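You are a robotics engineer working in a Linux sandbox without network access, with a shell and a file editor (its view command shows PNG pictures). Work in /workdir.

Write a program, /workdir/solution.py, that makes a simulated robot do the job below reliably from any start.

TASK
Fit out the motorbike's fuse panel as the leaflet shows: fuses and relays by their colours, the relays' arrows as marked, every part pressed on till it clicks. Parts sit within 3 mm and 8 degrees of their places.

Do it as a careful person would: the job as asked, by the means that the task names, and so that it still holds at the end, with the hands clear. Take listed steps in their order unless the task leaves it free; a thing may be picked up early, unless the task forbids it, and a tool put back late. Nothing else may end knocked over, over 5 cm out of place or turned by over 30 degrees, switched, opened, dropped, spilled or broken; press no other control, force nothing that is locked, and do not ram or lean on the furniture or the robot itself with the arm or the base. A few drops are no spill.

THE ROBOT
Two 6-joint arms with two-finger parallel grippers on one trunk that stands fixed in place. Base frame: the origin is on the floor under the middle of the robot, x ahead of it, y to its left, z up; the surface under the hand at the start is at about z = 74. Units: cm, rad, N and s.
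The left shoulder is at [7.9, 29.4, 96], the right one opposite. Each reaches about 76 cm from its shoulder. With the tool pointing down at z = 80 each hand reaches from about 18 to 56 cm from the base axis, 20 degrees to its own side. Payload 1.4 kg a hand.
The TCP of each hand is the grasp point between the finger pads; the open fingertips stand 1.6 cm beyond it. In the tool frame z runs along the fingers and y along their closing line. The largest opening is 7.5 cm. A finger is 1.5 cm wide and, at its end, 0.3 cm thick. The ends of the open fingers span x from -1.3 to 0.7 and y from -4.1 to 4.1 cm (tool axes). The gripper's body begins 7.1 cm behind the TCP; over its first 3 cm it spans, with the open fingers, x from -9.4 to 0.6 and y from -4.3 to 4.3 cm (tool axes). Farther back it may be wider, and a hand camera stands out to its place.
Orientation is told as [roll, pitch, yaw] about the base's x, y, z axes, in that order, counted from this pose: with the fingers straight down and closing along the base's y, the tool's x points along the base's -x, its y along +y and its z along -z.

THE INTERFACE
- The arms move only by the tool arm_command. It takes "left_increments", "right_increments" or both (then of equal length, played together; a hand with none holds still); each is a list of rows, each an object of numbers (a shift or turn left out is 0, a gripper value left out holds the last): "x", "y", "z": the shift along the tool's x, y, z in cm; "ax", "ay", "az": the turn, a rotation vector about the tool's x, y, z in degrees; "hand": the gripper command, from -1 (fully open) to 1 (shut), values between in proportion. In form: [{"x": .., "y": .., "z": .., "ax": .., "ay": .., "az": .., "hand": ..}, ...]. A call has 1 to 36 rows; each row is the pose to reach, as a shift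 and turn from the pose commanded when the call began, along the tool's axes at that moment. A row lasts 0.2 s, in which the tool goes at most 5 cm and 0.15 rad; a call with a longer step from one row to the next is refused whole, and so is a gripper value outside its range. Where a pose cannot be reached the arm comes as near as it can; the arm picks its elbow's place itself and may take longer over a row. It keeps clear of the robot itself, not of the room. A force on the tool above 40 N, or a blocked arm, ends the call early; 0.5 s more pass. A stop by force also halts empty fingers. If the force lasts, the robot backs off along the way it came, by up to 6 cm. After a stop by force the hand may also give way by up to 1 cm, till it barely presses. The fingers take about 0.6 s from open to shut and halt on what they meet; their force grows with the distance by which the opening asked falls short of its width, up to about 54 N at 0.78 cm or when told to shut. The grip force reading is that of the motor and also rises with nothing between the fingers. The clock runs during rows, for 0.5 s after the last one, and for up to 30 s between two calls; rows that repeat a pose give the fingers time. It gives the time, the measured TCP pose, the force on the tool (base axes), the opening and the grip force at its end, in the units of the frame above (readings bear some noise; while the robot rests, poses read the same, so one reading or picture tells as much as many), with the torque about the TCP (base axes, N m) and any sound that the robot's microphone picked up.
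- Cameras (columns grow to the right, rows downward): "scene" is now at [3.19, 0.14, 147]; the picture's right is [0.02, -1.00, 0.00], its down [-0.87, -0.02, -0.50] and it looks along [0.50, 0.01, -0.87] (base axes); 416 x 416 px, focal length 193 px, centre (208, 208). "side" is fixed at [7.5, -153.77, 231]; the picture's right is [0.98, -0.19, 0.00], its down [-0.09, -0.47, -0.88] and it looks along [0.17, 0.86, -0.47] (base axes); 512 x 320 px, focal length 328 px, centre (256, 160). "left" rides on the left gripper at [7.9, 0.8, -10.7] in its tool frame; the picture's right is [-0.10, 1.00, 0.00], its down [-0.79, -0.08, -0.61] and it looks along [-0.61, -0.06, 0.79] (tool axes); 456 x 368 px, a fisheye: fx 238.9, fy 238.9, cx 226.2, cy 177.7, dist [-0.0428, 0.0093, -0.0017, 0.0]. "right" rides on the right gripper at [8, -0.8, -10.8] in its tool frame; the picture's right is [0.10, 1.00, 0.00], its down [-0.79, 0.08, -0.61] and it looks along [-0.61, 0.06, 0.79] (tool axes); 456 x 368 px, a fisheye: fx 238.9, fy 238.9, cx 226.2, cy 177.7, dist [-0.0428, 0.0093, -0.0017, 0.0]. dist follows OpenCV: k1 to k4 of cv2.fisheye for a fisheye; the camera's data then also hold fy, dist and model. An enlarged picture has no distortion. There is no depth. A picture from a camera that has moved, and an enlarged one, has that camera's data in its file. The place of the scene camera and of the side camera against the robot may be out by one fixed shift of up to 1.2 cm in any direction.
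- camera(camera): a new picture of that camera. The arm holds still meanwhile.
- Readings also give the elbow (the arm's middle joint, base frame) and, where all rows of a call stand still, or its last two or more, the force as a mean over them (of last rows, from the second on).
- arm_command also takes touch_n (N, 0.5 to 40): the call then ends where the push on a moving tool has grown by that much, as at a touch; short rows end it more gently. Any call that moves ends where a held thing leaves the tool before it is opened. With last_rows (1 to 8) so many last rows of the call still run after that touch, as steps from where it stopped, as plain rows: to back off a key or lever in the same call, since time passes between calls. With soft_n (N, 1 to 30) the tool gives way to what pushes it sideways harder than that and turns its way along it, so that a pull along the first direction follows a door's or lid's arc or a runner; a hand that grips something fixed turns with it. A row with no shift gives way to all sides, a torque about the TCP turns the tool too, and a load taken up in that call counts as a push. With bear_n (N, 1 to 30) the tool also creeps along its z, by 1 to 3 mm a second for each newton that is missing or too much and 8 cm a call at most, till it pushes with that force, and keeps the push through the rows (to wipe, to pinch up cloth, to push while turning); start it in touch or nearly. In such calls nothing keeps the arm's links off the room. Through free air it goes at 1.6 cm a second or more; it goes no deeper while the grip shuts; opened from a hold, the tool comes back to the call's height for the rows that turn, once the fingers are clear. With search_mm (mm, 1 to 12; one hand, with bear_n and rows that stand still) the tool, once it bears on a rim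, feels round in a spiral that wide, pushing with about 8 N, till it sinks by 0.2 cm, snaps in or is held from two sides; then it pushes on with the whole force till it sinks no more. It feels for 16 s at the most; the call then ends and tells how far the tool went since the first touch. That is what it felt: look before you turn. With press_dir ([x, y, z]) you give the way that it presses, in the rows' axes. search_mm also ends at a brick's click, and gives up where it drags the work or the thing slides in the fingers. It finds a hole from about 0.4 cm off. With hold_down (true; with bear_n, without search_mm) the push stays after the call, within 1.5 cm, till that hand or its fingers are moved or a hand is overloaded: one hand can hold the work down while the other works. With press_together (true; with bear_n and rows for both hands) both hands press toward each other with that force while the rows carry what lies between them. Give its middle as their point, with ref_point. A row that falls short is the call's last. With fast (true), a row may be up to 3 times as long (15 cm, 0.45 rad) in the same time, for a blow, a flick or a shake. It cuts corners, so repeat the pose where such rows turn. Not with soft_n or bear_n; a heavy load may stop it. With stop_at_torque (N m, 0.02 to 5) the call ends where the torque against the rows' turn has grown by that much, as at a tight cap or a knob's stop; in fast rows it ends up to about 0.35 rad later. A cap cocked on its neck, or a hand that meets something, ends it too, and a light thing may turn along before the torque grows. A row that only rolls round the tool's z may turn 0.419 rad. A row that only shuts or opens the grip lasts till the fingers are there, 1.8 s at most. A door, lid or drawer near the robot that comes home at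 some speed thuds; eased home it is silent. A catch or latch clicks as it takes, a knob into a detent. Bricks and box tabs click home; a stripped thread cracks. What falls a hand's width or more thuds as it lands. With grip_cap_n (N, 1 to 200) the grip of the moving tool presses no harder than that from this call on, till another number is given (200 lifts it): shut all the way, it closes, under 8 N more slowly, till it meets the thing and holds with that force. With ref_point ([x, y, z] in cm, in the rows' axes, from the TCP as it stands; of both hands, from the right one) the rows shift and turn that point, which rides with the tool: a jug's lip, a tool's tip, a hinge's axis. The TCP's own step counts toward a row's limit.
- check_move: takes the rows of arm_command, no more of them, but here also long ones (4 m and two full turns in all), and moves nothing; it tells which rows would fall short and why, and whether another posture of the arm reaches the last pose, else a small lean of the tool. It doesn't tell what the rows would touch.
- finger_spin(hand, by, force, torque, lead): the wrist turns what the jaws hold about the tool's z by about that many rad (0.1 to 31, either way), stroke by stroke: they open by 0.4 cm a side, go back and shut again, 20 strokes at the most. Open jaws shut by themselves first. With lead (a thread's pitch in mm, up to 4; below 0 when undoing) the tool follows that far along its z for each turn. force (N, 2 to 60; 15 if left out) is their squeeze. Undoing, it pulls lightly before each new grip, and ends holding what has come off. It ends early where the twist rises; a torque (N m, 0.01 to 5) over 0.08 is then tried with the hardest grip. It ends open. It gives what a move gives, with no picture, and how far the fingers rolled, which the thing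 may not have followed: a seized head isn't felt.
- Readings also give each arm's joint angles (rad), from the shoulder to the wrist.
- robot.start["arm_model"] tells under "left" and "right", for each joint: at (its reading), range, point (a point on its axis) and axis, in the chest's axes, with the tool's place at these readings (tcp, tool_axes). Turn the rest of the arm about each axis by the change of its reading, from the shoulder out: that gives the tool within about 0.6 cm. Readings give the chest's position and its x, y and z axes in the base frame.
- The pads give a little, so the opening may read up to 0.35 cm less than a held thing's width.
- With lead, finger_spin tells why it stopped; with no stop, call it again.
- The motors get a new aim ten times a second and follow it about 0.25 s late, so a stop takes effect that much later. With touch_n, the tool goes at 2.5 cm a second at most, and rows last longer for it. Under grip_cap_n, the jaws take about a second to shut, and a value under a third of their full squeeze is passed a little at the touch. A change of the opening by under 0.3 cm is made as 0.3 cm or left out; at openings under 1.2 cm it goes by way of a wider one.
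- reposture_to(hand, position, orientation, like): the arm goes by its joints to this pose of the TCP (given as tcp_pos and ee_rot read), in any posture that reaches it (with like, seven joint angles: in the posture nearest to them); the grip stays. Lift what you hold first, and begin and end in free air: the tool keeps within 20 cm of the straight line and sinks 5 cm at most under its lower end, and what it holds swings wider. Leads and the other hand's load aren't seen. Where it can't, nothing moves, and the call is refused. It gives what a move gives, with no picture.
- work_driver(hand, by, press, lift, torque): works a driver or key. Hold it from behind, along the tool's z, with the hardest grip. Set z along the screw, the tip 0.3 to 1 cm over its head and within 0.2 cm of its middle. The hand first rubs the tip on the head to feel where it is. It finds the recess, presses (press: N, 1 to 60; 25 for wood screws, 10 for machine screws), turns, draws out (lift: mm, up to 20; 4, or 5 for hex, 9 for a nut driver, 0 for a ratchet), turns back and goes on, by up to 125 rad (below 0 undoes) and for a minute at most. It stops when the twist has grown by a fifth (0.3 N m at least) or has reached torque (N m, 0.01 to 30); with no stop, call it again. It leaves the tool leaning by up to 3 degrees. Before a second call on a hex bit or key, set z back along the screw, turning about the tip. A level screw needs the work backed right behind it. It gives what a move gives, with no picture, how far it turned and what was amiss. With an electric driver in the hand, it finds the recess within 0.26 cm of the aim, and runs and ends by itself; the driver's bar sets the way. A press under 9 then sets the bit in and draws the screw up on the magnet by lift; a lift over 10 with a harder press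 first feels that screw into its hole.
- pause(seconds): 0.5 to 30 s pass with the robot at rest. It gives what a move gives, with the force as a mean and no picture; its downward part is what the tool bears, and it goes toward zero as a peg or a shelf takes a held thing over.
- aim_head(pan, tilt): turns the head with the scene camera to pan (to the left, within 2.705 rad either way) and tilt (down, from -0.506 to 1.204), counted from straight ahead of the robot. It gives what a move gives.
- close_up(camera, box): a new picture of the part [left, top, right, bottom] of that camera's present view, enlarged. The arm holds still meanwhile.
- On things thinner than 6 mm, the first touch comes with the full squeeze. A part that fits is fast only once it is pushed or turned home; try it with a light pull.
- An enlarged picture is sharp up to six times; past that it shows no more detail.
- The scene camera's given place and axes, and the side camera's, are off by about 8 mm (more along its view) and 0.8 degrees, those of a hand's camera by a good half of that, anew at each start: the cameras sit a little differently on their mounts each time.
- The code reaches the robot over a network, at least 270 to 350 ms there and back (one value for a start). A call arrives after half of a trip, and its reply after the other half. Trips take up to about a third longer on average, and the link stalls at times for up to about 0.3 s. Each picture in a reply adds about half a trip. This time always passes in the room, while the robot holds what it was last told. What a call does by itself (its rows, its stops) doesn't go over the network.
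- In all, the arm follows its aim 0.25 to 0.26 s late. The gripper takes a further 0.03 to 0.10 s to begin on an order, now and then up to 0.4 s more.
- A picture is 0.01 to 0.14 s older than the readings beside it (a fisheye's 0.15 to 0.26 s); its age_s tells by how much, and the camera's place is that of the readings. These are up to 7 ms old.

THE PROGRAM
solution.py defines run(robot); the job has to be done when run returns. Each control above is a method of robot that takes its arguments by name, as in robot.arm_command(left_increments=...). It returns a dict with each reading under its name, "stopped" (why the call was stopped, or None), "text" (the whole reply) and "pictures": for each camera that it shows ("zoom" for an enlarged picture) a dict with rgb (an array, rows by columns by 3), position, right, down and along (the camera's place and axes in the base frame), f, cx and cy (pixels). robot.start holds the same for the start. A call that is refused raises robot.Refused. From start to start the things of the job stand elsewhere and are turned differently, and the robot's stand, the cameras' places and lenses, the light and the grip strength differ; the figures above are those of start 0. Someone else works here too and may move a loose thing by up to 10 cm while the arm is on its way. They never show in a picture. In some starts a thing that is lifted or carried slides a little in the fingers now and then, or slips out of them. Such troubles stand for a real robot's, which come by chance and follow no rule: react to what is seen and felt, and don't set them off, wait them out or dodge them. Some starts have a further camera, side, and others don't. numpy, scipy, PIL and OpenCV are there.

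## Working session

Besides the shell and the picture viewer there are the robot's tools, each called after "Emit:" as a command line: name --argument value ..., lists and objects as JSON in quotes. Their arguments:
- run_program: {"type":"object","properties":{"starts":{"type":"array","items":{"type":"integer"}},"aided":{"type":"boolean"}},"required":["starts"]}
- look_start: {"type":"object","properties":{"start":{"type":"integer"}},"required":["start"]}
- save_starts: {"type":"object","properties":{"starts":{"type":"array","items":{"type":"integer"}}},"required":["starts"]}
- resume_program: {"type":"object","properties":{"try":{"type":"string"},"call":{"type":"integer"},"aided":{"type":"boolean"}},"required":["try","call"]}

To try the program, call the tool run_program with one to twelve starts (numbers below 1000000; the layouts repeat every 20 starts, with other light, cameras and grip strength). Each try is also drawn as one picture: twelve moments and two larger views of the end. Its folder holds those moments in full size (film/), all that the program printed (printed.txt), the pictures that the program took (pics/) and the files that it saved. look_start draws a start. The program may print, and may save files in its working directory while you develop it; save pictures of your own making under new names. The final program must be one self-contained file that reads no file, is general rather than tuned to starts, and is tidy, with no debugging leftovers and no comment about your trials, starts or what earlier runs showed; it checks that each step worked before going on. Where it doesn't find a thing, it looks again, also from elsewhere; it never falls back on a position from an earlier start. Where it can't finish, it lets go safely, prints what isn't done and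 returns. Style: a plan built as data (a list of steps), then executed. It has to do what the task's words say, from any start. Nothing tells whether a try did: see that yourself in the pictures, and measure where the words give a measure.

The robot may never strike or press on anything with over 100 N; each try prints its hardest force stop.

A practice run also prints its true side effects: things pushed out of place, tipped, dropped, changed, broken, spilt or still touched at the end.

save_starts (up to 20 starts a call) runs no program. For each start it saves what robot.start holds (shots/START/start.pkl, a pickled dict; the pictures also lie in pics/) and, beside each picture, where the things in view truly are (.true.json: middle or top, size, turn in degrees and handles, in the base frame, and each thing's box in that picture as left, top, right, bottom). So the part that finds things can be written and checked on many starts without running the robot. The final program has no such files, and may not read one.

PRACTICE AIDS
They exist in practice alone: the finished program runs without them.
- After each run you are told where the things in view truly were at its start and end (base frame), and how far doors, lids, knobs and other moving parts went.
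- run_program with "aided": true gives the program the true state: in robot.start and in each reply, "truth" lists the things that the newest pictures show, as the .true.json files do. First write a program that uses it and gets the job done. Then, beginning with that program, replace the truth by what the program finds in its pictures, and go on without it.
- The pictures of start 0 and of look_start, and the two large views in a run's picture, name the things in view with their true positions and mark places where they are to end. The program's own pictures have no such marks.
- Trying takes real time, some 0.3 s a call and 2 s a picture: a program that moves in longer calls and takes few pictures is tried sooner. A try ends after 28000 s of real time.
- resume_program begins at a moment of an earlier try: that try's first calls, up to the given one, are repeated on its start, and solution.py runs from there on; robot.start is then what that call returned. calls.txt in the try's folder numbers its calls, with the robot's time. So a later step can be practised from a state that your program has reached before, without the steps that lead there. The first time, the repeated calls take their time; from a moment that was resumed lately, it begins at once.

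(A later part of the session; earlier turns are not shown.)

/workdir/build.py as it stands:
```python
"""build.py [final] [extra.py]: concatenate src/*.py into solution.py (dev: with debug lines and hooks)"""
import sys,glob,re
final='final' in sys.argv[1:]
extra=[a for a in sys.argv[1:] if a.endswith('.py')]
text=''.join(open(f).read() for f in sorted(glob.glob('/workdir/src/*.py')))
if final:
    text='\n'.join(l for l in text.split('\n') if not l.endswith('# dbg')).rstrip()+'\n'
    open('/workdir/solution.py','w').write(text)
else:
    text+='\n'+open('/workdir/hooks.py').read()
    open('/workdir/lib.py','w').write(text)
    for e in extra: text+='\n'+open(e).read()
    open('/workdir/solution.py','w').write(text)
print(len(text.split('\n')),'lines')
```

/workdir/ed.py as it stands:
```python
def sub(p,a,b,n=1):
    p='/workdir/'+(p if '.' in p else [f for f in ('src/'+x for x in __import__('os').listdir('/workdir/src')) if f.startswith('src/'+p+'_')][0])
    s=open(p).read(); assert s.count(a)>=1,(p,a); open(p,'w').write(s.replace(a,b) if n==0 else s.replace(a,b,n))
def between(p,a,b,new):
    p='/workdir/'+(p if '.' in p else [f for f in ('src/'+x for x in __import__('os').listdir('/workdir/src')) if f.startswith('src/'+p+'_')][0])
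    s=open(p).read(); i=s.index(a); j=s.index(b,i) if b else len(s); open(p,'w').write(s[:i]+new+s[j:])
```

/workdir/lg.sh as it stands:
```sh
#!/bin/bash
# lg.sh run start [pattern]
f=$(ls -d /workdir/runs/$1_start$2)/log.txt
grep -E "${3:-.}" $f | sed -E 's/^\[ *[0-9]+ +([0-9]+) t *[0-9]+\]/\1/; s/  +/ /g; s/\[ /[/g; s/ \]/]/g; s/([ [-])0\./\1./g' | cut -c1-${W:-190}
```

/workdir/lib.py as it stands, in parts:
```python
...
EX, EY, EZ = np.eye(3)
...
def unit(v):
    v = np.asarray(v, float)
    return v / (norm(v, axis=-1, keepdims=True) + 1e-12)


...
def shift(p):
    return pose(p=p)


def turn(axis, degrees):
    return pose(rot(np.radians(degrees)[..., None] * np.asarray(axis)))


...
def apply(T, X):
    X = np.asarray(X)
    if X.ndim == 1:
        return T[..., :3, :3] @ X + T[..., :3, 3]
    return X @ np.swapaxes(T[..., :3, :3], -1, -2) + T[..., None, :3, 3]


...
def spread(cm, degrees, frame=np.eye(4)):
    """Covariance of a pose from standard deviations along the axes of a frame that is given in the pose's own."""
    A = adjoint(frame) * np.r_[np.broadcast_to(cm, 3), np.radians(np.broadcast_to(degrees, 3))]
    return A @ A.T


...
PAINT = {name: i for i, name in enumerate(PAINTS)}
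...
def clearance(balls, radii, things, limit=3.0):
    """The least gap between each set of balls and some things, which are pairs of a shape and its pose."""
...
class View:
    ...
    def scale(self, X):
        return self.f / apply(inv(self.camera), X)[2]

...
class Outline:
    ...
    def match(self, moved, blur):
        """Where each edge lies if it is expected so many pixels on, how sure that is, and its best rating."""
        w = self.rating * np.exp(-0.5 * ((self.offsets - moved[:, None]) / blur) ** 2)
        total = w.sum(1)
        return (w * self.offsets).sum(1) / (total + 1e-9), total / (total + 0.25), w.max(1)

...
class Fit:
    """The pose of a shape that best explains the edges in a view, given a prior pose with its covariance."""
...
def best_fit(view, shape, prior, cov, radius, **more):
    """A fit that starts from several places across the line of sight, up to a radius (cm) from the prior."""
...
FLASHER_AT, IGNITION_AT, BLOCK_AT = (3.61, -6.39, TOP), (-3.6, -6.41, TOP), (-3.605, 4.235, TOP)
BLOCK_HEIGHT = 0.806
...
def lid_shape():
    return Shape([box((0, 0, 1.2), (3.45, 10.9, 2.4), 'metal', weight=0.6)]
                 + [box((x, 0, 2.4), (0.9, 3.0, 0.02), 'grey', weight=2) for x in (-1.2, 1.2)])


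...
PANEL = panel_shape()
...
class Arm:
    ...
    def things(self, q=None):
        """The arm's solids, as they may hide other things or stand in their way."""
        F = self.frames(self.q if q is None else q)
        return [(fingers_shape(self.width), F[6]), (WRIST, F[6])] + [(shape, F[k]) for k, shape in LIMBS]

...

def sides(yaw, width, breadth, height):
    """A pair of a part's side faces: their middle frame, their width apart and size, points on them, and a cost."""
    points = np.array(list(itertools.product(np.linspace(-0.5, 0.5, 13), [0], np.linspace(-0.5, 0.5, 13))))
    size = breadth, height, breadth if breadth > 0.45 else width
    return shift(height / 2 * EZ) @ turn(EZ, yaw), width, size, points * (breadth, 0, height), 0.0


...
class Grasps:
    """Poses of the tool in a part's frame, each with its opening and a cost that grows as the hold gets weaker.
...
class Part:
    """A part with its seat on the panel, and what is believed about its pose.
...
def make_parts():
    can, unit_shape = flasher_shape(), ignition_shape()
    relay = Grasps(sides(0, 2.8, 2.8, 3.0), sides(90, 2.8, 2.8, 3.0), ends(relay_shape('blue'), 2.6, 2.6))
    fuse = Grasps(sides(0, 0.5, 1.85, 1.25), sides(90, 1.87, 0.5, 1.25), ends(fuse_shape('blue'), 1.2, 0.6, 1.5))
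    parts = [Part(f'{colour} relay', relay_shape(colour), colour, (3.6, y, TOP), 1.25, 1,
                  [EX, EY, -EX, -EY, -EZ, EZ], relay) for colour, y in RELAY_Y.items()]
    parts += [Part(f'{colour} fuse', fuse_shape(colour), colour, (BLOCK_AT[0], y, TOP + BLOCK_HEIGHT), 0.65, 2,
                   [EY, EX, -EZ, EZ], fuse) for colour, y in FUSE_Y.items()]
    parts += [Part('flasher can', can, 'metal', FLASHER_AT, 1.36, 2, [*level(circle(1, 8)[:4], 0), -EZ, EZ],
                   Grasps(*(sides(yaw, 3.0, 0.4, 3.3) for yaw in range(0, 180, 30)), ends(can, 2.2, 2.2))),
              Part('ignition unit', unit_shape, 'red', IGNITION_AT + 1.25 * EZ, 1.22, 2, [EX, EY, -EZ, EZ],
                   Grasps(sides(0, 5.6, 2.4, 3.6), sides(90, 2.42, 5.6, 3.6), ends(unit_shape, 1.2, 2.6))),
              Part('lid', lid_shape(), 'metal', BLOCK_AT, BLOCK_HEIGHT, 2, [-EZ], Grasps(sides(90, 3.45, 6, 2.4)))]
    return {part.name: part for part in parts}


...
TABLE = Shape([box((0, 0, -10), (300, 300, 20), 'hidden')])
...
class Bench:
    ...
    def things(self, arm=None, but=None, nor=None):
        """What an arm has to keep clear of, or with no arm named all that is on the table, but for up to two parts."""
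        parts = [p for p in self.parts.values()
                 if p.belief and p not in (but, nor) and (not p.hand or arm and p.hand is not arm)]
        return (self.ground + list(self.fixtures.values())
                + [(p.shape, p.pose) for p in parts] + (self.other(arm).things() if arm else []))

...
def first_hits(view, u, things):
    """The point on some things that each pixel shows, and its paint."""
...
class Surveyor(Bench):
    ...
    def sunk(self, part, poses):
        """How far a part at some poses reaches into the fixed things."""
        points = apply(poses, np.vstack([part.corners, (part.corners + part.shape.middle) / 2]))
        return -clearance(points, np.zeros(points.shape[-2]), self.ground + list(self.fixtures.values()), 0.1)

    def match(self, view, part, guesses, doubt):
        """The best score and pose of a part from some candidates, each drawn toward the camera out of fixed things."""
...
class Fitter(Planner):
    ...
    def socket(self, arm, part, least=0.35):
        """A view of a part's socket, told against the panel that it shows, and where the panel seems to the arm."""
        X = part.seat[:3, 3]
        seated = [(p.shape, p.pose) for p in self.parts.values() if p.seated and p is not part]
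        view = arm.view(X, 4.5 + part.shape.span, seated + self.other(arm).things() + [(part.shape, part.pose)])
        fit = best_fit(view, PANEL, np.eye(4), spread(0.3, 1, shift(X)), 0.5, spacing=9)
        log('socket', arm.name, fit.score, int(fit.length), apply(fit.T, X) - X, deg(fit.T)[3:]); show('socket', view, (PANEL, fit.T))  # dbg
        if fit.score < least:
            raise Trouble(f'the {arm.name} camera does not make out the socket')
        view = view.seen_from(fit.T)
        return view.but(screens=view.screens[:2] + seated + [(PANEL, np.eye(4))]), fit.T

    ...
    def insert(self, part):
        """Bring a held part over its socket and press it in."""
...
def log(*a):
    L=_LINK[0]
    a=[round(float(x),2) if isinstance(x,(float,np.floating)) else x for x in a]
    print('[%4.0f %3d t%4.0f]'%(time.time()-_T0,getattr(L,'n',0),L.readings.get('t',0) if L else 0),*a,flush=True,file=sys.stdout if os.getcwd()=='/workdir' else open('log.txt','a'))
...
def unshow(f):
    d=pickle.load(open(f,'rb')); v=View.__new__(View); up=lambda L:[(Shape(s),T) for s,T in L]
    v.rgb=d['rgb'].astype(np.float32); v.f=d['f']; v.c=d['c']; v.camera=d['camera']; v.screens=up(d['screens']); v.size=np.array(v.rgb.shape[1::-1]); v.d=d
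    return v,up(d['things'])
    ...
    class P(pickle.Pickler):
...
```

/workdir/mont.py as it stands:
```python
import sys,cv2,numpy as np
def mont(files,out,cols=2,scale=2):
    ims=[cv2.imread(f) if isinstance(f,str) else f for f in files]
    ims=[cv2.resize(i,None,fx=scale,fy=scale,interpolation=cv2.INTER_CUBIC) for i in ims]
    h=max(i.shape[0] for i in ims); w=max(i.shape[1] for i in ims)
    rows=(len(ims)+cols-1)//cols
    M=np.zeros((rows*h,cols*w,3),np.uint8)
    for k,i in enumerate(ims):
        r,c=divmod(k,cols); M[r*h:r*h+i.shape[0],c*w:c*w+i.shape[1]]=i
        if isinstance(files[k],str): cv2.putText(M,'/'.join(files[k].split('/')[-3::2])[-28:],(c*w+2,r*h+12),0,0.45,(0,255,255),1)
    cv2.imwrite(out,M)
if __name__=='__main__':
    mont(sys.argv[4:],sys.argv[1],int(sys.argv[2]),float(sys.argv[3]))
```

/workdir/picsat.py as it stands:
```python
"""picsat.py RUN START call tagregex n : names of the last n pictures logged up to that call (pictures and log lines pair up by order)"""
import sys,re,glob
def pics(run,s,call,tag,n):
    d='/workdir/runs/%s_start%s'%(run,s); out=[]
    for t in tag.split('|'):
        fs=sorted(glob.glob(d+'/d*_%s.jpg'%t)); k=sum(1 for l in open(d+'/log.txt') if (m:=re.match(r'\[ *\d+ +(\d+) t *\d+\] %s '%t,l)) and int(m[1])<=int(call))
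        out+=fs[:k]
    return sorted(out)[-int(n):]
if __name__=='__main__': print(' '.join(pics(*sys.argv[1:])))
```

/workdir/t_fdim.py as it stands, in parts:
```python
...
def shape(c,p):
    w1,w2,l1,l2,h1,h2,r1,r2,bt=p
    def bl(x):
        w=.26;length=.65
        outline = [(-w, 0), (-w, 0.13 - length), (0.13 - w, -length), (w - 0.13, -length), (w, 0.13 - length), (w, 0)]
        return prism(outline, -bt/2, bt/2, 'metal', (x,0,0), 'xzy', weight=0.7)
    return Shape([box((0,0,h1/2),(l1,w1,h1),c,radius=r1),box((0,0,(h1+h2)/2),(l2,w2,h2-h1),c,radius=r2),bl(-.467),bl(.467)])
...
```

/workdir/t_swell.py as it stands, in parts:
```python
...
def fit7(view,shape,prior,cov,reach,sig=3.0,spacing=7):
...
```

```bash
cd /workdir && python3 - <<'E'
from ed import *
between('h','    def sunk(self','    def match(','''    def sunk(self, part, poses):
        """How far a part at some poses reaches into the fixed things. The stands have pockets for blades and plugs."""
        points = np.vstack([part.corners, (part.corners + part.shape.middle) / 2])
        pairs = (points, self.ground), (points[points[:, 2] >= 0], self.fixtures.values())
        return -np.minimum(*(clearance(apply(poses, X), np.zeros(len(X)), things, 0.1) for X, things in pairs))

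''')
E
python3 build.py >/dev/null; for s in 52 53 54 56 57 59 64; do echo "== $s"; W=150 ./lg.sh 044 $s "TROUBLE|STOPPED|FAILED|SEATED|TEXT" | grep -v "heard" ; done
```

```text
== 52
4 TEXT camera taken
169 SEATED blue relay
182 TROUBLE the white relay is not where it was seen 
195 TROUBLE the white relay is not where it was seen 
208 TROUBLE the white relay is not where it was seen 
240 TROUBLE the white relay is not where it was seen 
266 TROUBLE the white relay is not where it was seen 
292 TROUBLE the white relay is not where it was seen 
326 TROUBLE the white relay is not where it was seen 
349 TROUBLE the white relay is nowhere to be seen 
349 FAILED fit the white relay the white relay is nowhere to be seen
464 SEATED flasher can
485 STOPPED stopped in row 6 (right hand): the held thing left the tool; the commanded pose is now the measured one
485 TROUBLE the right arm was stopped: stopped in row 6 (right hand): the held thing left the tool; the commanded pose is now the measured one 
574 SEATED ignition unit
655 SEATED yellow fuse
738 SEATED green fuse
852 SEATED red fuse
942 SEATED blue fuse
978 TROUBLE the lid has slid in the left hand 
1060 SEATED lid
== 53
4 TEXT camera taken
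81 TROUBLE the blue relay is not where it was seen 
94 TROUBLE the blue relay is not where it was seen 
107 TROUBLE the blue relay is not where it was seen 
130 TROUBLE the blue relay is nowhere to be seen 
153 TROUBLE the blue relay is nowhere to be seen 
176 TROUBLE the blue relay is nowhere to be seen 
208 TROUBLE the blue relay is not where it was seen 
231 TROUBLE the blue relay is nowhere to be seen 
231 FAILED fit the blue relay the blue relay is nowhere to be seen
350 SEATED white relay
378 TROUBLE the right hand missed the flasher can 
497 TROUBLE the right camera does not make out the socket 
497 SEATED flasher can
563 SEATED ignition unit
644 TROUBLE the left hand missed the yellow fuse 
680 TROUBLE the left hand missed the yellow fuse 
711 TROUBLE the left hand missed the yellow fuse 
748 TROUBLE the left hand missed the yellow fuse 
835 SEATED yellow fuse
915 SEATED green fuse
1028 SEATED red fuse
1136 SEATED blue fuse
1190 SEATED lid
== 54
4 TEXT camera taken
82 TROUBLE the blue relay is not where it was seen 
332 SEATED blue relay
447 SEATED white relay
531 SEATED flasher can
594 SEATED ignition unit
680 SEATED yellow fuse
764 SEATED green fuse
872 SEATED red fuse
976 SEATED blue fuse
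1015 TROUBLE the lid has slid in the left hand 
1023 TROUBLE the lid has slid in the left hand 
1029 TROUBLE the lid has slid in the left hand 
1112 SEATED lid
== 56
4 TEXT camera taken
155 SEATED blue relay
191 TROUBLE the white relay has slid in the left hand 
207 TROUBLE the white relay has slid in the left hand 
300 SEATED white relay
387 SEATED flasher can
462 SEATED ignition unit
561 SEATED yellow fuse
653 SEATED green fuse
754 SEATED red fuse
869 STOPPED stopped in row 2 (left hand): the force on the tool passed its limit at 40 N (the readings are from after the stop); the commanded pose is
875 SEATED blue fuse
911 TROUBLE the lid has slid in the left hand 
990 SEATED lid
== 57
4 TEXT camera taken
173 SEATED blue relay
280 SEATED white relay
293 TROUBLE the flasher can is not where it was seen 
385 SEATED flasher can
473 SEATED ignition unit
563 SEATED yellow fuse
596 TROUBLE the green fuse has slid in the left hand 
660 SEATED green fuse
748 STOPPED stopped in row 2 (right hand): the force on the tool passed its limit at 40 N (the readings are from after the stop); the commanded pose i
754 SEATED red fuse
774 TROUBLE the left hand missed the blue fuse 
858 TROUBLE the left hand missed the blue fuse 
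916 SEATED blue fuse
972 SEATED lid
== 59
4 TEXT camera taken
154 SEATED blue relay
183 STOPPED stopped in row 6 (left hand): the held thing left the tool; the commanded pose is now the measured one
183 TROUBLE the left arm was stopped: stopped in row 6 (left hand): the held thing left the tool; the commanded pose is now the measured one 
269 SEATED white relay
383 SEATED flasher can
491 SEATED ignition unit
581 SEATED yellow fuse
671 SEATED green fuse
767 SEATED red fuse
830 SEATED blue fuse
864 TROUBLE the left camera does not make out the socket 
896 TROUBLE the left camera does not make out the socket 
896 SEATED lid
== 64
4 TEXT camera taken
176 SEATED blue relay
275 SEATED white relay
362 SEATED flasher can
447 SEATED ignition unit
536 SEATED yellow fuse
631 SEATED green fuse
710 TROUBLE the left hand missed the red fuse 
766 SEATED red fuse
869 SEATED blue fuse
913 SEATED lid
```

```bash
cd /workdir && W=210 ./lg.sh 044 54 | awk '$1>=976 && $1<=1075' | grep -vE "press \[|arrow" | head -60; W=210 ./lg.sh 044 59 | awk '$1>=830' | grep -vE "press \[|arrow" | head -50
```

```text
976 socket left .68 2400 [-.04 .05 .06] [.17 -.13 .28]
976 check blue fuse .63 329 [-.06 .03 .07 -.17 -1.68 .54] True
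976 SEATED blue fuse
976 checkpoint blue fuse
976 ===== fit the lid
979 leaflet 84.05 [18.9 . . . . 5.] 2.0
982 identify lid .73 [.06 .11 .99]
983 stand flasher stand .79 [-.06 .03 -. -. .01 -.33]
986 identify lid .65 [.08 . 1.]
986 confirm lid [.66 .67] [-14.42 -12.86 1.5] [.06 .04 1.]
986 chain lid 1.25 [('left', [.0, .0, -1.0], [-1.0, .0, .0], [-.0, -.6, .4])] []
991 look lid .62 1821 1.0 [-14.03 -12.92 1.47] [-.42 -. -. -1.88 1.21 .15]
997 look lid .63 1756 1.0 [-14.14 -13.04 1.53] [.08 .11 .05 -.5 .94 -.12]
1005 settled [.25 -.16 .25 .24 .36 .09] [2.3 -2.6 -1.5]
1006 shut left 3.42 3.45 [-2.1 2.6 1.1]
1008 track lid .51 1513 [-.04 .15 .19 -.07 .27 .21]
1011 track lid .59 1433 [-. -.01 .03 .13 .24 -.01]
1012 socket left .76 1375 [. -.08 .02] [-.13 .18 .1]
1012 track lid .64 852 [-. -.01 .01 .05 .08 .06]
1012 gauge [-.01 .07 2.42] False
1015 socket left .8 1168 [.01 -.01 .04] [-.22 .09 .18]
1015 track lid .66 800 [-. -.02 .01 -.17 .16 -.01]
1015 gauge [.05 .02 1.21] False
1015 TROUBLE the lid has slid in the left hand 
1017 track lid .59 1357 [-. .01 -.01 .11 -.04 .03]
1020 track lid .6 1367 [. . -. -. .06 -.07]
1021 socket left .77 1422 [-. -.05 .04] [-.11 .22 .1]
1021 track lid .64 858 [. -. .01 .01 -.01 -.04]
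1021 gauge [.04 -.03 2.83] False
1023 socket left .79 1264 [.04 .02 -.] [-.15 .11 .33]
1023 track lid .66 805 [. -.02 .02 -.1 .16 -.09]
1023 gauge [-.03 -. 1.24] False
1023 TROUBLE the lid has slid in the left hand 
1025 track lid .59 1381 [. .01 -.02 .08 -.09 .09]
1028 track lid .61 1318 [.01 -.15 .14 -4.23 .18 -.04]
1029 socket left .74 1088 [.07 .16 -.11] [.26 -.5 .17]
1029 track lid .63 857 [.01 -.05 .07 -.07 .01 .06]
1029 gauge [-.03 -.29 2.63] False
1029 TROUBLE the lid has slid in the left hand 
1031 track lid .59 1320 [.02 -.05 .03 -.4 -.29 .05]
1031 chain lid inf [] []
1031 chain lid 4.72 [('left', [.0, .1, -1.0], [-1.0, .0, .0], [.0, -.5, -.2]), ('right', [.0, .6, .8], [1.0, .0, .0], [-.0, -2.7, 3.0]), ('left', [.0, .0, -1.0], [-1.0, .0, .0], [-.0, -.6, .5])] [1.2, 1.2]
1033 track lid .67 1312 [. -.01 -. .18 .19 -.02]
1036 tips .72 530 [-.07 .25 -.08 .79 .26 -.45]
1037 track lid .6 378 [-.04 -.01 .02 2.74 -.38 -.01]
1039 tips .66 573 [.01 .01 .01 .08 .07 -.1]
1040 track lid .57 415 [-.01 -.04 .01 .08 -.26 -.18]
1044 tips .65 613 [.05 -.06 .05 -.01 -.33 .05]
1045 track lid .54 421 [-.01 -.06 .04 -1.37 -.13 .19]
1052 settled [-.04 .03 .03 -.12 .12 -.25] [-2.5 .7 1.2]
1053 shut right 3.42 3.45 [-.7 -.8 .1]
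1056 track lid .51 369 [-. .03 -.18 -.99 .13 -.03]
1057 chain lid 2.16 [('right', [.0, .6, .8], [1.0, .0, .0], [-.0, -2.7, 3.1]), ('left', [.0, .0, -1.0], [-1.0, .0, .0], [-.0, -.7, .4])] [1.2]
1059 slid? .46 .49 361 1140
1059 track lid .46 361 [-. .04 -.06 .8 .16 .02]
1062 tips .63 731 [-.24 -.04 -.09 -.01 -.55 .25]
1063 track lid .68 1582 [.04 .32 .08 3.29 .31 .28]
1065 tips .66 906 [-. -.01 -. .09 -.34 -.25]
1066 track lid .64 1671 [.03 .09 -.11 .76 .15 .3]
1069 tips .56 577 [-.03 .02 .03 -.15 .17 -.05]
830 socket left .65 1981 [.38 -.31 .25] [.32 -.88 -.16]
830 check blue fuse .67 334 [-.02 .03 .1 -1.03 -.77 .24] True
830 SEATED blue fuse
830 checkpoint blue fuse
830 ===== fit the lid
833 leaflet 84.29 [15.75 . . . . 10.6] -2.0
836 identify lid .66 [-.18 .08 .98]
837 stand flasher stand .68 [-.11 -.02 . -. -. -.04]
840 identify lid .71 [.01 . 1.]
840 confirm lid [.69 .68] [-16.29 -9.93 1.47] [-.02 .02 1.]
840 chain lid 3.14 [('left', [.0, -.4, -.9], [1.0, .0, .0], [.0, .1, .5])] []
845 look lid .63 1520 1.0 [-16.2 -9.73 1.43] [.23 -.01 -.03 1.15 -.11 .08]
851 look lid .6 1595 1.0 [-16.15 -9.76 1.44] [-.01 -.04 . .34 .05 .07]
857 settled [.11 .01 .07 -.05 .12 .04] [-2.6 2.8 -.8]
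858 shut left 3.46 3.45 [2.4 -4.8 2.9]
860 track lid .55 1294 [. .04 -.08 .11 .13 .03]
863 track lid .55 1290 [. .02 -. .1 -.14 -.01]
864 socket left .33 1246 [.14 -.05 .2] [-2.64 -.95 -2.48]
864 TROUBLE the left camera does not make out the socket 
866 track lid .52 1291 [. .01 .01 .03 -.06 .03]
869 track lid .54 1268 [-. -.01 -.01 -.06 .01 -.03]
870 socket left .37 1249 [.34 -.13 .27] [-1.6 -.54 -1.61]
870 track lid .58 691 [. .02 -.03 .6 .02 .05]
870 gauge [-.41 .15 2.28] False
876 socket left .64 892 [.33 -.25 .02] [.33 -.24 -.38]
876 track lid .53 653 [. .02 .01 .18 -.01 .15]
876 gauge [.07 .22 1.49] False
881 checkpoint hover lid
890 TEXT arm_command heard: snap
892 eased [-.35 .05 -.03 .31 .27 .02] [-6.37 3.93 -1.92] snap
896 socket left .14 1601 [.46 -.05 -.19] [-.21 -1.4 .01]
896 TROUBLE the left camera does not make out the socket 
896 SEATED lid
896 checkpoint lid
897 END
```

```bash
cd /workdir && python3 mont.py /tmp/m.png 3 0.9 $(python3 picsat.py 044 59 896 "socket" 4) $(python3 picsat.py 044 53 497 "socket" 2) && W=210 ./lg.sh 044 56 | awk '$1>=155 && $1<=260' | grep -vE "press \[|arrow" | head -50
```

```text
155 socket right .78 2656 [.22 -.05 .11] [.43 -.07 -.05]
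155 check blue relay .77 444 [.01 -.01 -.03 -.3 -.45 -.99] True
155 SEATED blue relay
155 checkpoint blue relay
155 ===== fit the white relay
158 leaflet 81.82 [15.3 . . . . -8.3] 4.5
161 identify white relay .75 [.98 -.2 -.03]
162 stand board .85 [.09 -.04 -. .02 -. -.02]
162 stand relay stand .87 [.1 -.05 .02 -.01 .01 .03]
165 identify white relay .46 [.98 -.2 -.01]
165 leaning .46 [.98 -.2 -.01]
165 confirm white relay [.6 .55] [3.31 23.54 1.31] [.98 -.2 -.02]
165 chain white relay 7.62 [('left', [.0, .9, .3], [-1.0, .0, .0], [.0, .2, -.6]), ('right', [.0, -1.0, .1], [-1.0, .0, .0], [-.0, -.7, 2.7]), ('left', [.4, .0, -.9], [.0, 1.0, .0], [.0, .0, 2.2])] [1.2, 1.2]
168 look white relay .66 1480 .98 [3.55 23.59 1.43] [-.09 -.1 .23 1.64 -.15 .14]
171 look white relay .67 1654 .99 [3.58 23.61 1.31] [-.03 .12 .02 .08 .03 -.04]
179 settled [.12 .02 .11 .17 .1 .] [.8 -.4 -.3]
180 shut left 2.72 2.8 [4.8 .2 .1]
182 track white relay .58 1127 [. -.15 .18 -.41 1.19 .29]
182 chain white relay 5.35 [('left', [.0, .9, .3], [-1.0, .0, .0], [.0, .5, -.9]), ('right', [.0, -1.0, -.1], [-1.0, .0, .0], [-.0, -1.3, 2.5]), ('left', [.4, .0, -.9], [.0, 1.0, .0], [-.1, .0, 2.3])] [1.2, 1.2
184 track white relay .69 1147 [-. .07 .06 .8 -.11 -.19]
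187 tips .67 1525 [-.15 . -.16 .09 .24 .31]
188 track white relay .68 1449 [.08 -.3 -.32 .06 -.3 .4]
190 tips .61 1267 [-.03 -.08 -.01 .41 .2 -.11]
191 track white relay .66 1684 [.04 -.24 -.15 -.12 .01 .21]
191 TROUBLE the white relay has slid in the left hand 
194 track white relay .66 1108 [-.01 .29 .17 .1 . -.12]
194 chain white relay 5.42 [('left', [.0, .9, .3], [-1.0, .0, .0], [.0, .5, -.8]), ('right', [.0, -1.0, -.1], [-1.0, .0, .0], [-.0, -1.1, 2.6]), ('left', [.4, .0, -.9], [.0, 1.0, .0], [-.0, .0, 2.4])] [1.2, 1.2
197 track white relay .61 1133 [-. .07 .13 -.07 .18 .2]
200 tips .66 1393 [-.48 -.13 -.23 .57 -.08 .77]
201 track white relay .67 1438 [.04 -.31 -.68 .75 -.4 .16]
203 tips .62 1625 [.12 -.02 -. .09 -.22 -.09]
204 track white relay .61 1713 [.03 -.22 . -.34 -.21 .16]
206 tips .69 897 [.03 -.01 -.04 .07 .06 -.11]
207 track white relay .62 1675 [.03 -.01 -.02 -.08 .18 .15]
207 TROUBLE the white relay has slid in the left hand 
210 track white relay .56 1094 [-.01 .25 .27 .13 -.03 -.12]
210 chain white relay 5.45 [('left', [.0, .9, .3], [-1.0, .0, .0], [.0, .6, -.7]), ('right', [.0, -1.0, .0], [-1.0, .0, .0], [-.0, -.8, 2.7]), ('left', [.4, .0, -.9], [.0, 1.0, .0], [-.0, .0, 2.2])] [1.2, 1.2]
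213 track white relay .58 1122 [-. .07 .14 -.09 .2 -.15]
216 tips .71 1365 [-.32 -.06 -.55 1.01 1.18 .71]
217 track white relay .71 1480 [.12 -.17 -.17 .04 -.16 .51]
219 tips .71 1292 [.01 -.03 .05 .2 -.34 -.14]
220 track white relay .66 1721 [.04 -.16 -.1 .25 -.15 .56]
223 tips .7 1035 [-.03 -.03 .03 .09 -.3 -.1]
224 track white relay .66 1764 [.02 -.07 -.07 .13 -.15 .]
231 settled [.04 .03 -. -.14 .07 -.01] [-.2 -.5 1.3]
232 shut right 2.72 2.8 [.3 -.4 2.2]
235 track white relay .65 1308 [-.03 .09 -.06 .53 -.59 .14]
236 chain white relay 4.18 [('right', [.0, -1.0, .0], [-1.0, .0, .0], [.1, -.8, 2.8]), ('left', [.4, .0, -.9], [.0, 1.0, .0], [.2, .0, 2.4])] [1.2]
238 track white relay .64 1291 [-. -.02 -.02 .1 -.12 .17]
241 tips .69 1157 [.01 -.35 -.24 -.1 .32 -.1]
```

View /tmp/m.png

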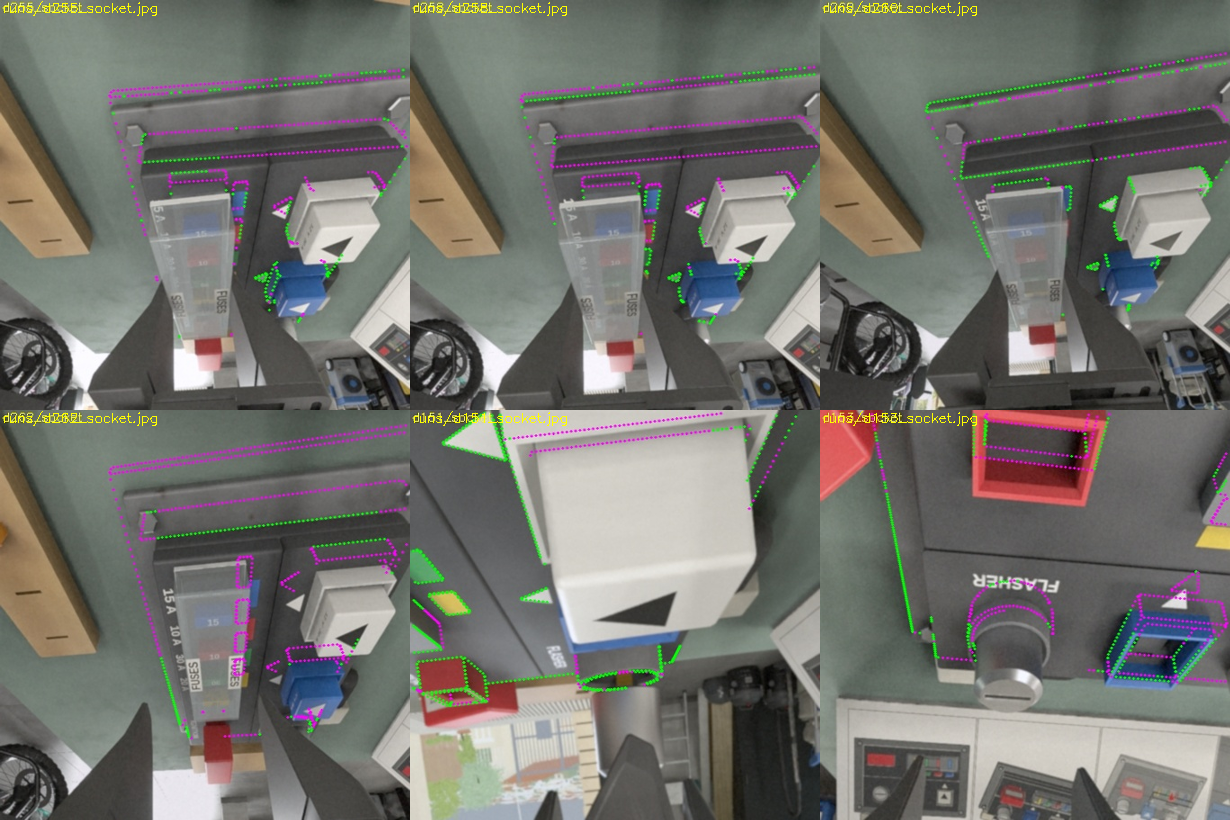

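```bash
cd /workdir && python3 - <<'E'
from ed import *
sub('j','''        fit = best_fit(view, PANEL, np.eye(4), spread(0.3, 1, shift(X)), 0.5, spacing=9)
''','''        fit = best_fit(view, PANEL, np.eye(4), spread(0.3, 1, shift(X)), 0.5, spacing=9)
        if fit.score < 0.55:
            wider = best_fit(view, PANEL, np.eye(4), spread(0.5, 1.2, shift(X)), 1.2, spacing=9)
            fit = wider if wider.score > fit.score + 0.05 else fit
''')
sub('f','''def sides(yaw, width, breadth, height):''','''def sides(yaw, width, breadth, height, foot=0.0):''')
sub('f','''return shift(height / 2 * EZ) @ turn(EZ, yaw), width''','''return shift((foot + height / 2) * EZ) @ turn(EZ, yaw), width''')
sub('f','''              Part('lid', lid_shape(), 'metal', BLOCK_AT, BLOCK_HEIGHT, 2, [-EZ], Grasps(sides(90, 3.45, 6, 2.4)))]''',
'''              Part('lid', lid_shape(), 'metal', BLOCK_AT, BLOCK_HEIGHT, 2, [-EZ], Grasps(sides(90, 3.45, 6, 1.9, 0.5)))]''')
E
python3 build.py > /dev/null; cat > /tmp/a.py <<'E'
import sys; sys.path.insert(0,'/workdir')
from lib import *
import glob,re
for d in sorted(glob.glob('runs/044_start*')+glob.glob('runs/039_start*')):
    if not os.path.isdir(d): continue
    L=[l for l in open(d+'/log.txt') if re.match(r'\[.*?\] socket ',l)]
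    F=sorted(glob.glob(d+'/d*_socket.pkl'))
    if len(L)!=len(F): print('skip',d,len(L),len(F)); continue
    for l,f in zip(L,F):
        sc=float(l.split('] socket ')[1].split()[1])
        if sc<.55:
            v,th=unshow(f); X=first_hits(v,np.array([v.size/2]),[(PANEL,np.eye(4)),(TABLE,np.eye(4))])[0][0]
            if norm(X)>20: X=np.array([0,0,4.])
            w=best_fit(v,PANEL,np.eye(4),spread(.5,1.2,shift(X)),1.2,spacing=9)
            print(f,sc,'->',round(w.score,2),int(w.length),apply(w.T,X)-X,apply(th[0][1],X)-X)
E
python3 /tmp/a.py
```

```text
runs/039_start45/d320_socket.pkl 0.51 -> 0.57 2268 [-0.2   0.19 -0.03] [-0.04  0.19 -0.25]
runs/039_start46/d176_socket.pkl 0.53 -> 0.53 3376 [ 0.02 -0.09  0.05] [ 0.02 -0.09  0.05]
runs/039_start46/d180_socket.pkl 0.52 -> 0.52 3246 [ 0.03 -0.1   0.05] [ 0.03 -0.1   0.05]
runs/039_start46/d271_socket.pkl 0.53 -> 0.63 1023 [-0.19  0.37 -0.  ] [-0.24 -0.14  0.46]
runs/039_start46/d273_socket.pkl 0.53 -> 0.63 1061 [-0.14  0.31  0.05] [-0.23 -0.22  0.56]
runs/039_start47/d142_socket.pkl 0.54 -> 0.55 1930 [ 0.12 -0.1   0.23] [ 0.12 -0.1   0.21]
runs/039_start48/d353_socket.pkl 0.54 -> 0.5 1319 [-0.35  0.2   0.16] [ 0.42 -0.17 -0.6 ]
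runs/044_start53/d145_socket.pkl 0.36 -> 0.67 2851 [ 0.89 -0.3   0.18] [ 0.61 -0.31  0.15]
runs/044_start53/d149_socket.pkl 0.45 -> 0.66 3030 [ 0.78 -0.3   0.15] [ 0.66 -0.31  0.15]
runs/044_start53/d153_socket.pkl 0.29 -> 0.65 2451 [ 0.95 -0.15  0.16] [ 0.12 -0.16  0.2 ]
runs/044_start53/d168_socket.pkl 0.5 -> 0.6 1298 [-0.04  0.34  0.4 ] [-0.06  0.24  0.37]
runs/044_start59/d255_socket.pkl 0.33 -> 0.68 938 [ 0.28 -0.61  0.14] [ 0.29 -0.05  0.05]
runs/044_start59/d258_socket.pkl 0.37 -> 0.69 1045 [ 0.44 -0.46  0.19] [ 0.44 -0.13  0.17]
runs/044_start59/d262_socket.pkl 0.14 -> 0.56 1362 [ 1.07 -1.15  0.14] [ 0.44 -0.05 -0.19]
runs/044_start62/d262_socket.pkl 0.53 -> 0.7 1078 [ 1.12 -0.41 -0.31] [-0.05  0.08  0.12]
runs/044_start64/d113_socket.pkl 0.54 -> 0.54 1941 [-0.16  0.05 -0.01] [-0.16  0.05 -0.01]
runs/044_start68/d116_socket.pkl 0.14 -> 0.62 2525 [0.07 0.44 0.71] [ 0.26  0.43 -0.4 ]
runs/044_start68/d119_socket.pkl 0.27 -> 0.52 1667 [-0.27  0.61  0.5 ] [-0.04 -0.28  0.1 ]
runs/044_start68/d412_socket.pkl 0.54 -> 0.54 2063 [-0.08  0.19  0.2 ] [-0.08  0.19  0.2 ]
```

```bash
cd /workdir && python3 - <<'E'
from ed import *
sub('j','if fit.score < 0.55:\n            wider','if fit.score < 0.6:\n            wider')
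E
python3 build.py >/dev/null; cat > /tmp/a.py <<'E'
import sys; sys.path.insert(0,'/workdir')
from t_swell import *
from multiprocessing import Pool
names=list(PAINT)
def one(f):
    v,th=unshow(f); sh,T=th[0]
    if sh.span<2: return None
    r=fit7(v,sh,T,spread(.5,4,shift(sh.middle)),12)
    if r is None: return None
    f0=Fit(v,sh,T,spread(.5,4,shift(sh.middle)),10)
    s=unit(apply(T,sh.middle)-v.camera[:3,3]); sc=v.scale(apply(T,sh.middle))
    return (f,names[sh.paint[0]]+'%.1f'%sh.span,r[1]/sc,r[2]-f0.score,(apply(r[0],sh.middle)-apply(T,sh.middle))@s,f0.score,r[4],s@T[:3,:3])
with Pool(2) as P: o=[r for r in P.map(one,sorted(glob.glob('runs/044_start*/d*_track.pkl'))) if r and r[5]>.5 and r[6]<.8]
np.set_printoptions(precision=3)
for k in sorted({r[1] for r in o}):
    for nm,g in (('from top',lambda s:s[2]<-.5),('side',lambda s:abs(s[2])<.5),('from blades',lambda s:s[2]>.5)):
        a=np.array([r[2:6] for r in o if r[1]==k and g(r[7])])
        if len(a): print(k,nm,len(a),'swell',np.percentile(a[:,0],[10,50,90]),'dscore',np.percentile(a[:,1],[50,90]),'along',np.percentile(a[:,2],[5,50,95]),'score',np.median(a[:,3]).round(2))
E
python3 /tmp/a.py
```

```text
blue2.9 from top 107 swell [-0.054 -0.007  0.036] dscore [0.006 0.046] along [-0.453  0.019  0.562] score 0.66
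blue2.9 side 51 swell [-0.01   0.004  0.015] dscore [0.008 0.02 ] along [-0.097  0.057  0.356] score 0.73
blue2.9 from blades 27 swell [-0.028 -0.016 -0.003] dscore [0.007 0.023] along [-0.198 -0.097  0.017] score 0.7
metal3.2 from top 86 swell [-0.009 -0.003  0.004] dscore [0.    0.004] along [-0.107 -0.022  0.025] score 0.83
metal3.2 side 61 swell [-0.009  0.002  0.009] dscore [0.    0.013] along [-0.054  0.011  0.169] score 0.77
metal3.2 from blades 16 swell [-0.008 -0.001  0.003] dscore [0.001 0.004] along [-0.067 -0.02   0.031] score 0.78
metal5.8 from top 69 swell [-0.098 -0.054 -0.009] dscore [0.01  0.028] along [-0.457 -0.152  0.048] score 0.59
red3.9 from top 76 swell [-0.032 -0.018  0.014] dscore [0.008 0.027] along [-0.279 -0.079  0.19 ] score 0.83
red3.9 side 28 swell [-0.021 -0.01  -0.004] dscore [0.002 0.016] along [-0.117 -0.041  0.135] score 0.87
red3.9 from blades 9 swell [-0.041 -0.025 -0.004] dscore [0.02  0.032] along [-0.15  -0.106  0.002] score 0.79
white2.9 from top 107 swell [-0.057 -0.01   0.035] dscore [0.013 0.055] along [-0.596  0.024  0.426] score 0.67
white2.9 side 54 swell [-0.002  0.009  0.025] dscore [0.005 0.026] along [-0.064  0.124  0.397] score 0.73
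white2.9 from blades 27 swell [-0.043 -0.012 -0.001] dscore [0.006 0.042] along [-0.347 -0.073  0.   ] score 0.67
```

```bash
cd /workdir && sed -i '/^TRIES = 7  # dbg/d' src/j_skills.py && python3 build.py >/dev/null && cat t_survey.py | head -50; ls runs/044_start*/d002_survey.pkl | tr '\n' ' ' > /tmp/l.txt; (timeout 400 python3 t_survey.py -q $(ls runs/044_start5*/d002_survey.pkl | head -6) & timeout 400 python3 t_survey.py -q $(ls runs/044_start*/d002_survey.pkl | tail -6); wait)
```

```text
from lib import *
import lib,sys,glob
from mont import mont
lib.VERBOSE='-v' in sys.argv
quiet='-q' in sys.argv
if quiet: lib.log=lambda *a:0
names={'white relay':'white relay','blue relay':'blue relay','flasher can':'flasher can','ignition unit':'red ignition unit','lid':'clear fuse lid',**{c+' fuse':c+' blade fuse' for c in FUSE_Y}}
ims=[]
for f in [a for a in sys.argv[1:] if a[0]!='-']:
    s=int(re.search(r'start(\d+)',f).group(1)); v,_=unshow(f)
    b=Surveyor.__new__(Surveyor); b.parts=make_parts(); b.fixtures={}
    class A:
        def things(s): return []
    t=true_parts(b,s)
    from truth import truth
    P=np.array([*np.array(truth(s%20)['fuse stand']['centre'][:2])+(14.3,-11.6),74])
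    b.arms=[A(),A()]; b.ground=[(TABLE,np.eye(4)),(SHELF,shift(-P)),(PANEL,np.eye(4))]
    b.park=lambda *a:0; b.overview=lambda X:v; b.gains=1
    t0=time.time(); b.survey()
    print(s,'%.0fs'%(time.time()-t0),len(b.fixtures),' '.join('%s:%s'%(k[:8],'--' if not p.belief else '%.1f'%norm(p.middle-t[names[k]]['at']) if names[k] in t else '?') for k,p in b.parts.items()))
    c=chroma(v.rgb); print('table',np.median(c,(0,1))*100)
    ims.append(draw(v,b.things()[3:],spacing=4))
mont(ims,'/tmp/m.png',2,1)
58 23s 5 white re:0.3 blue rel:0.8 yellow f:0.3 green fu:0.2 red fuse:0.2 blue fus:0.2 flasher :1.7 ignition:0.2 lid:0.4
table [-0.56  1.64]
59 26s 5 white re:0.2 blue rel:0.2 yellow f:0.2 green fu:0.2 red fuse:0.3 blue fus:0.2 flasher :2.3 ignition:0.2 lid:0.6
table [0.   1.87]
62 20s 5 white re:0.2 blue rel:0.3 yellow f:0.3 green fu:0.2 red fuse:0.3 blue fus:0.2 flasher :0.2 ignition:0.3 lid:0.5
table [-1.47  1.83]
64 19s 5 white re:0.4 blue rel:0.3 yellow f:0.3 green fu:0.2 red fuse:0.3 blue fus:0.3 flasher :0.4 ignition:0.2 lid:0.2
table [-1.14  1.73]
68 22s 5 white re:0.2 blue rel:0.9 yellow f:0.2 green fu:0.3 red fuse:0.3 blue fus:0.3 flasher :0.3 ignition:0.2 lid:0.4
table [-0.55  1.74]
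70 25s 5 white re:0.3 blue rel:0.3 yellow f:0.3 green fu:0.3 red fuse:? blue fus:0.3 flasher :0.2 ignition:0.2 lid:0.5
table [-0.66  1.83]
52 30s 5 white re:0.6 blue rel:0.3 yellow f:0.3 green fu:0.2 red fuse:0.3 blue fus:0.2 flasher :0.3 ignition:0.2 lid:0.4
table [-0.84  1.75]
53 21s 5 white re:0.3 blue rel:0.8 yellow f:0.3 green fu:0.2 red fuse:0.3 blue fus:0.2 flasher :0.1 ignition:0.2 lid:0.3
table [0.   1.78]
54 27s 5 white re:0.3 blue rel:0.3 yellow f:0.3 green fu:0.3 red fuse:0.3 blue fus:0.3 flasher :0.9 ignition:0.6 lid:0.3
table [-0.31  2.03]
55 26s 5 white re:0.8 blue rel:0.3 yellow f:0.3 green fu:0.2 red fuse:0.3 blue fus:0.2 flasher :2.8 ignition:0.4 lid:0.6
table [-0.33  1.87]
56 19s 5 white re:0.2 blue rel:0.3 yellow f:0.2 green fu:0.2 red fuse:0.2 blue fus:0.9 flasher :0.2 ignition:0.2 lid:0.3
table [-0.32  1.62]
57 19s 5 white re:0.5 blue rel:0.3 yellow f:0.3 green fu:0.3 red fuse:0.3 blue fus:0.2 flasher :0.3 ignition:0.2 lid:0.6
table [0.4 2. ]
```

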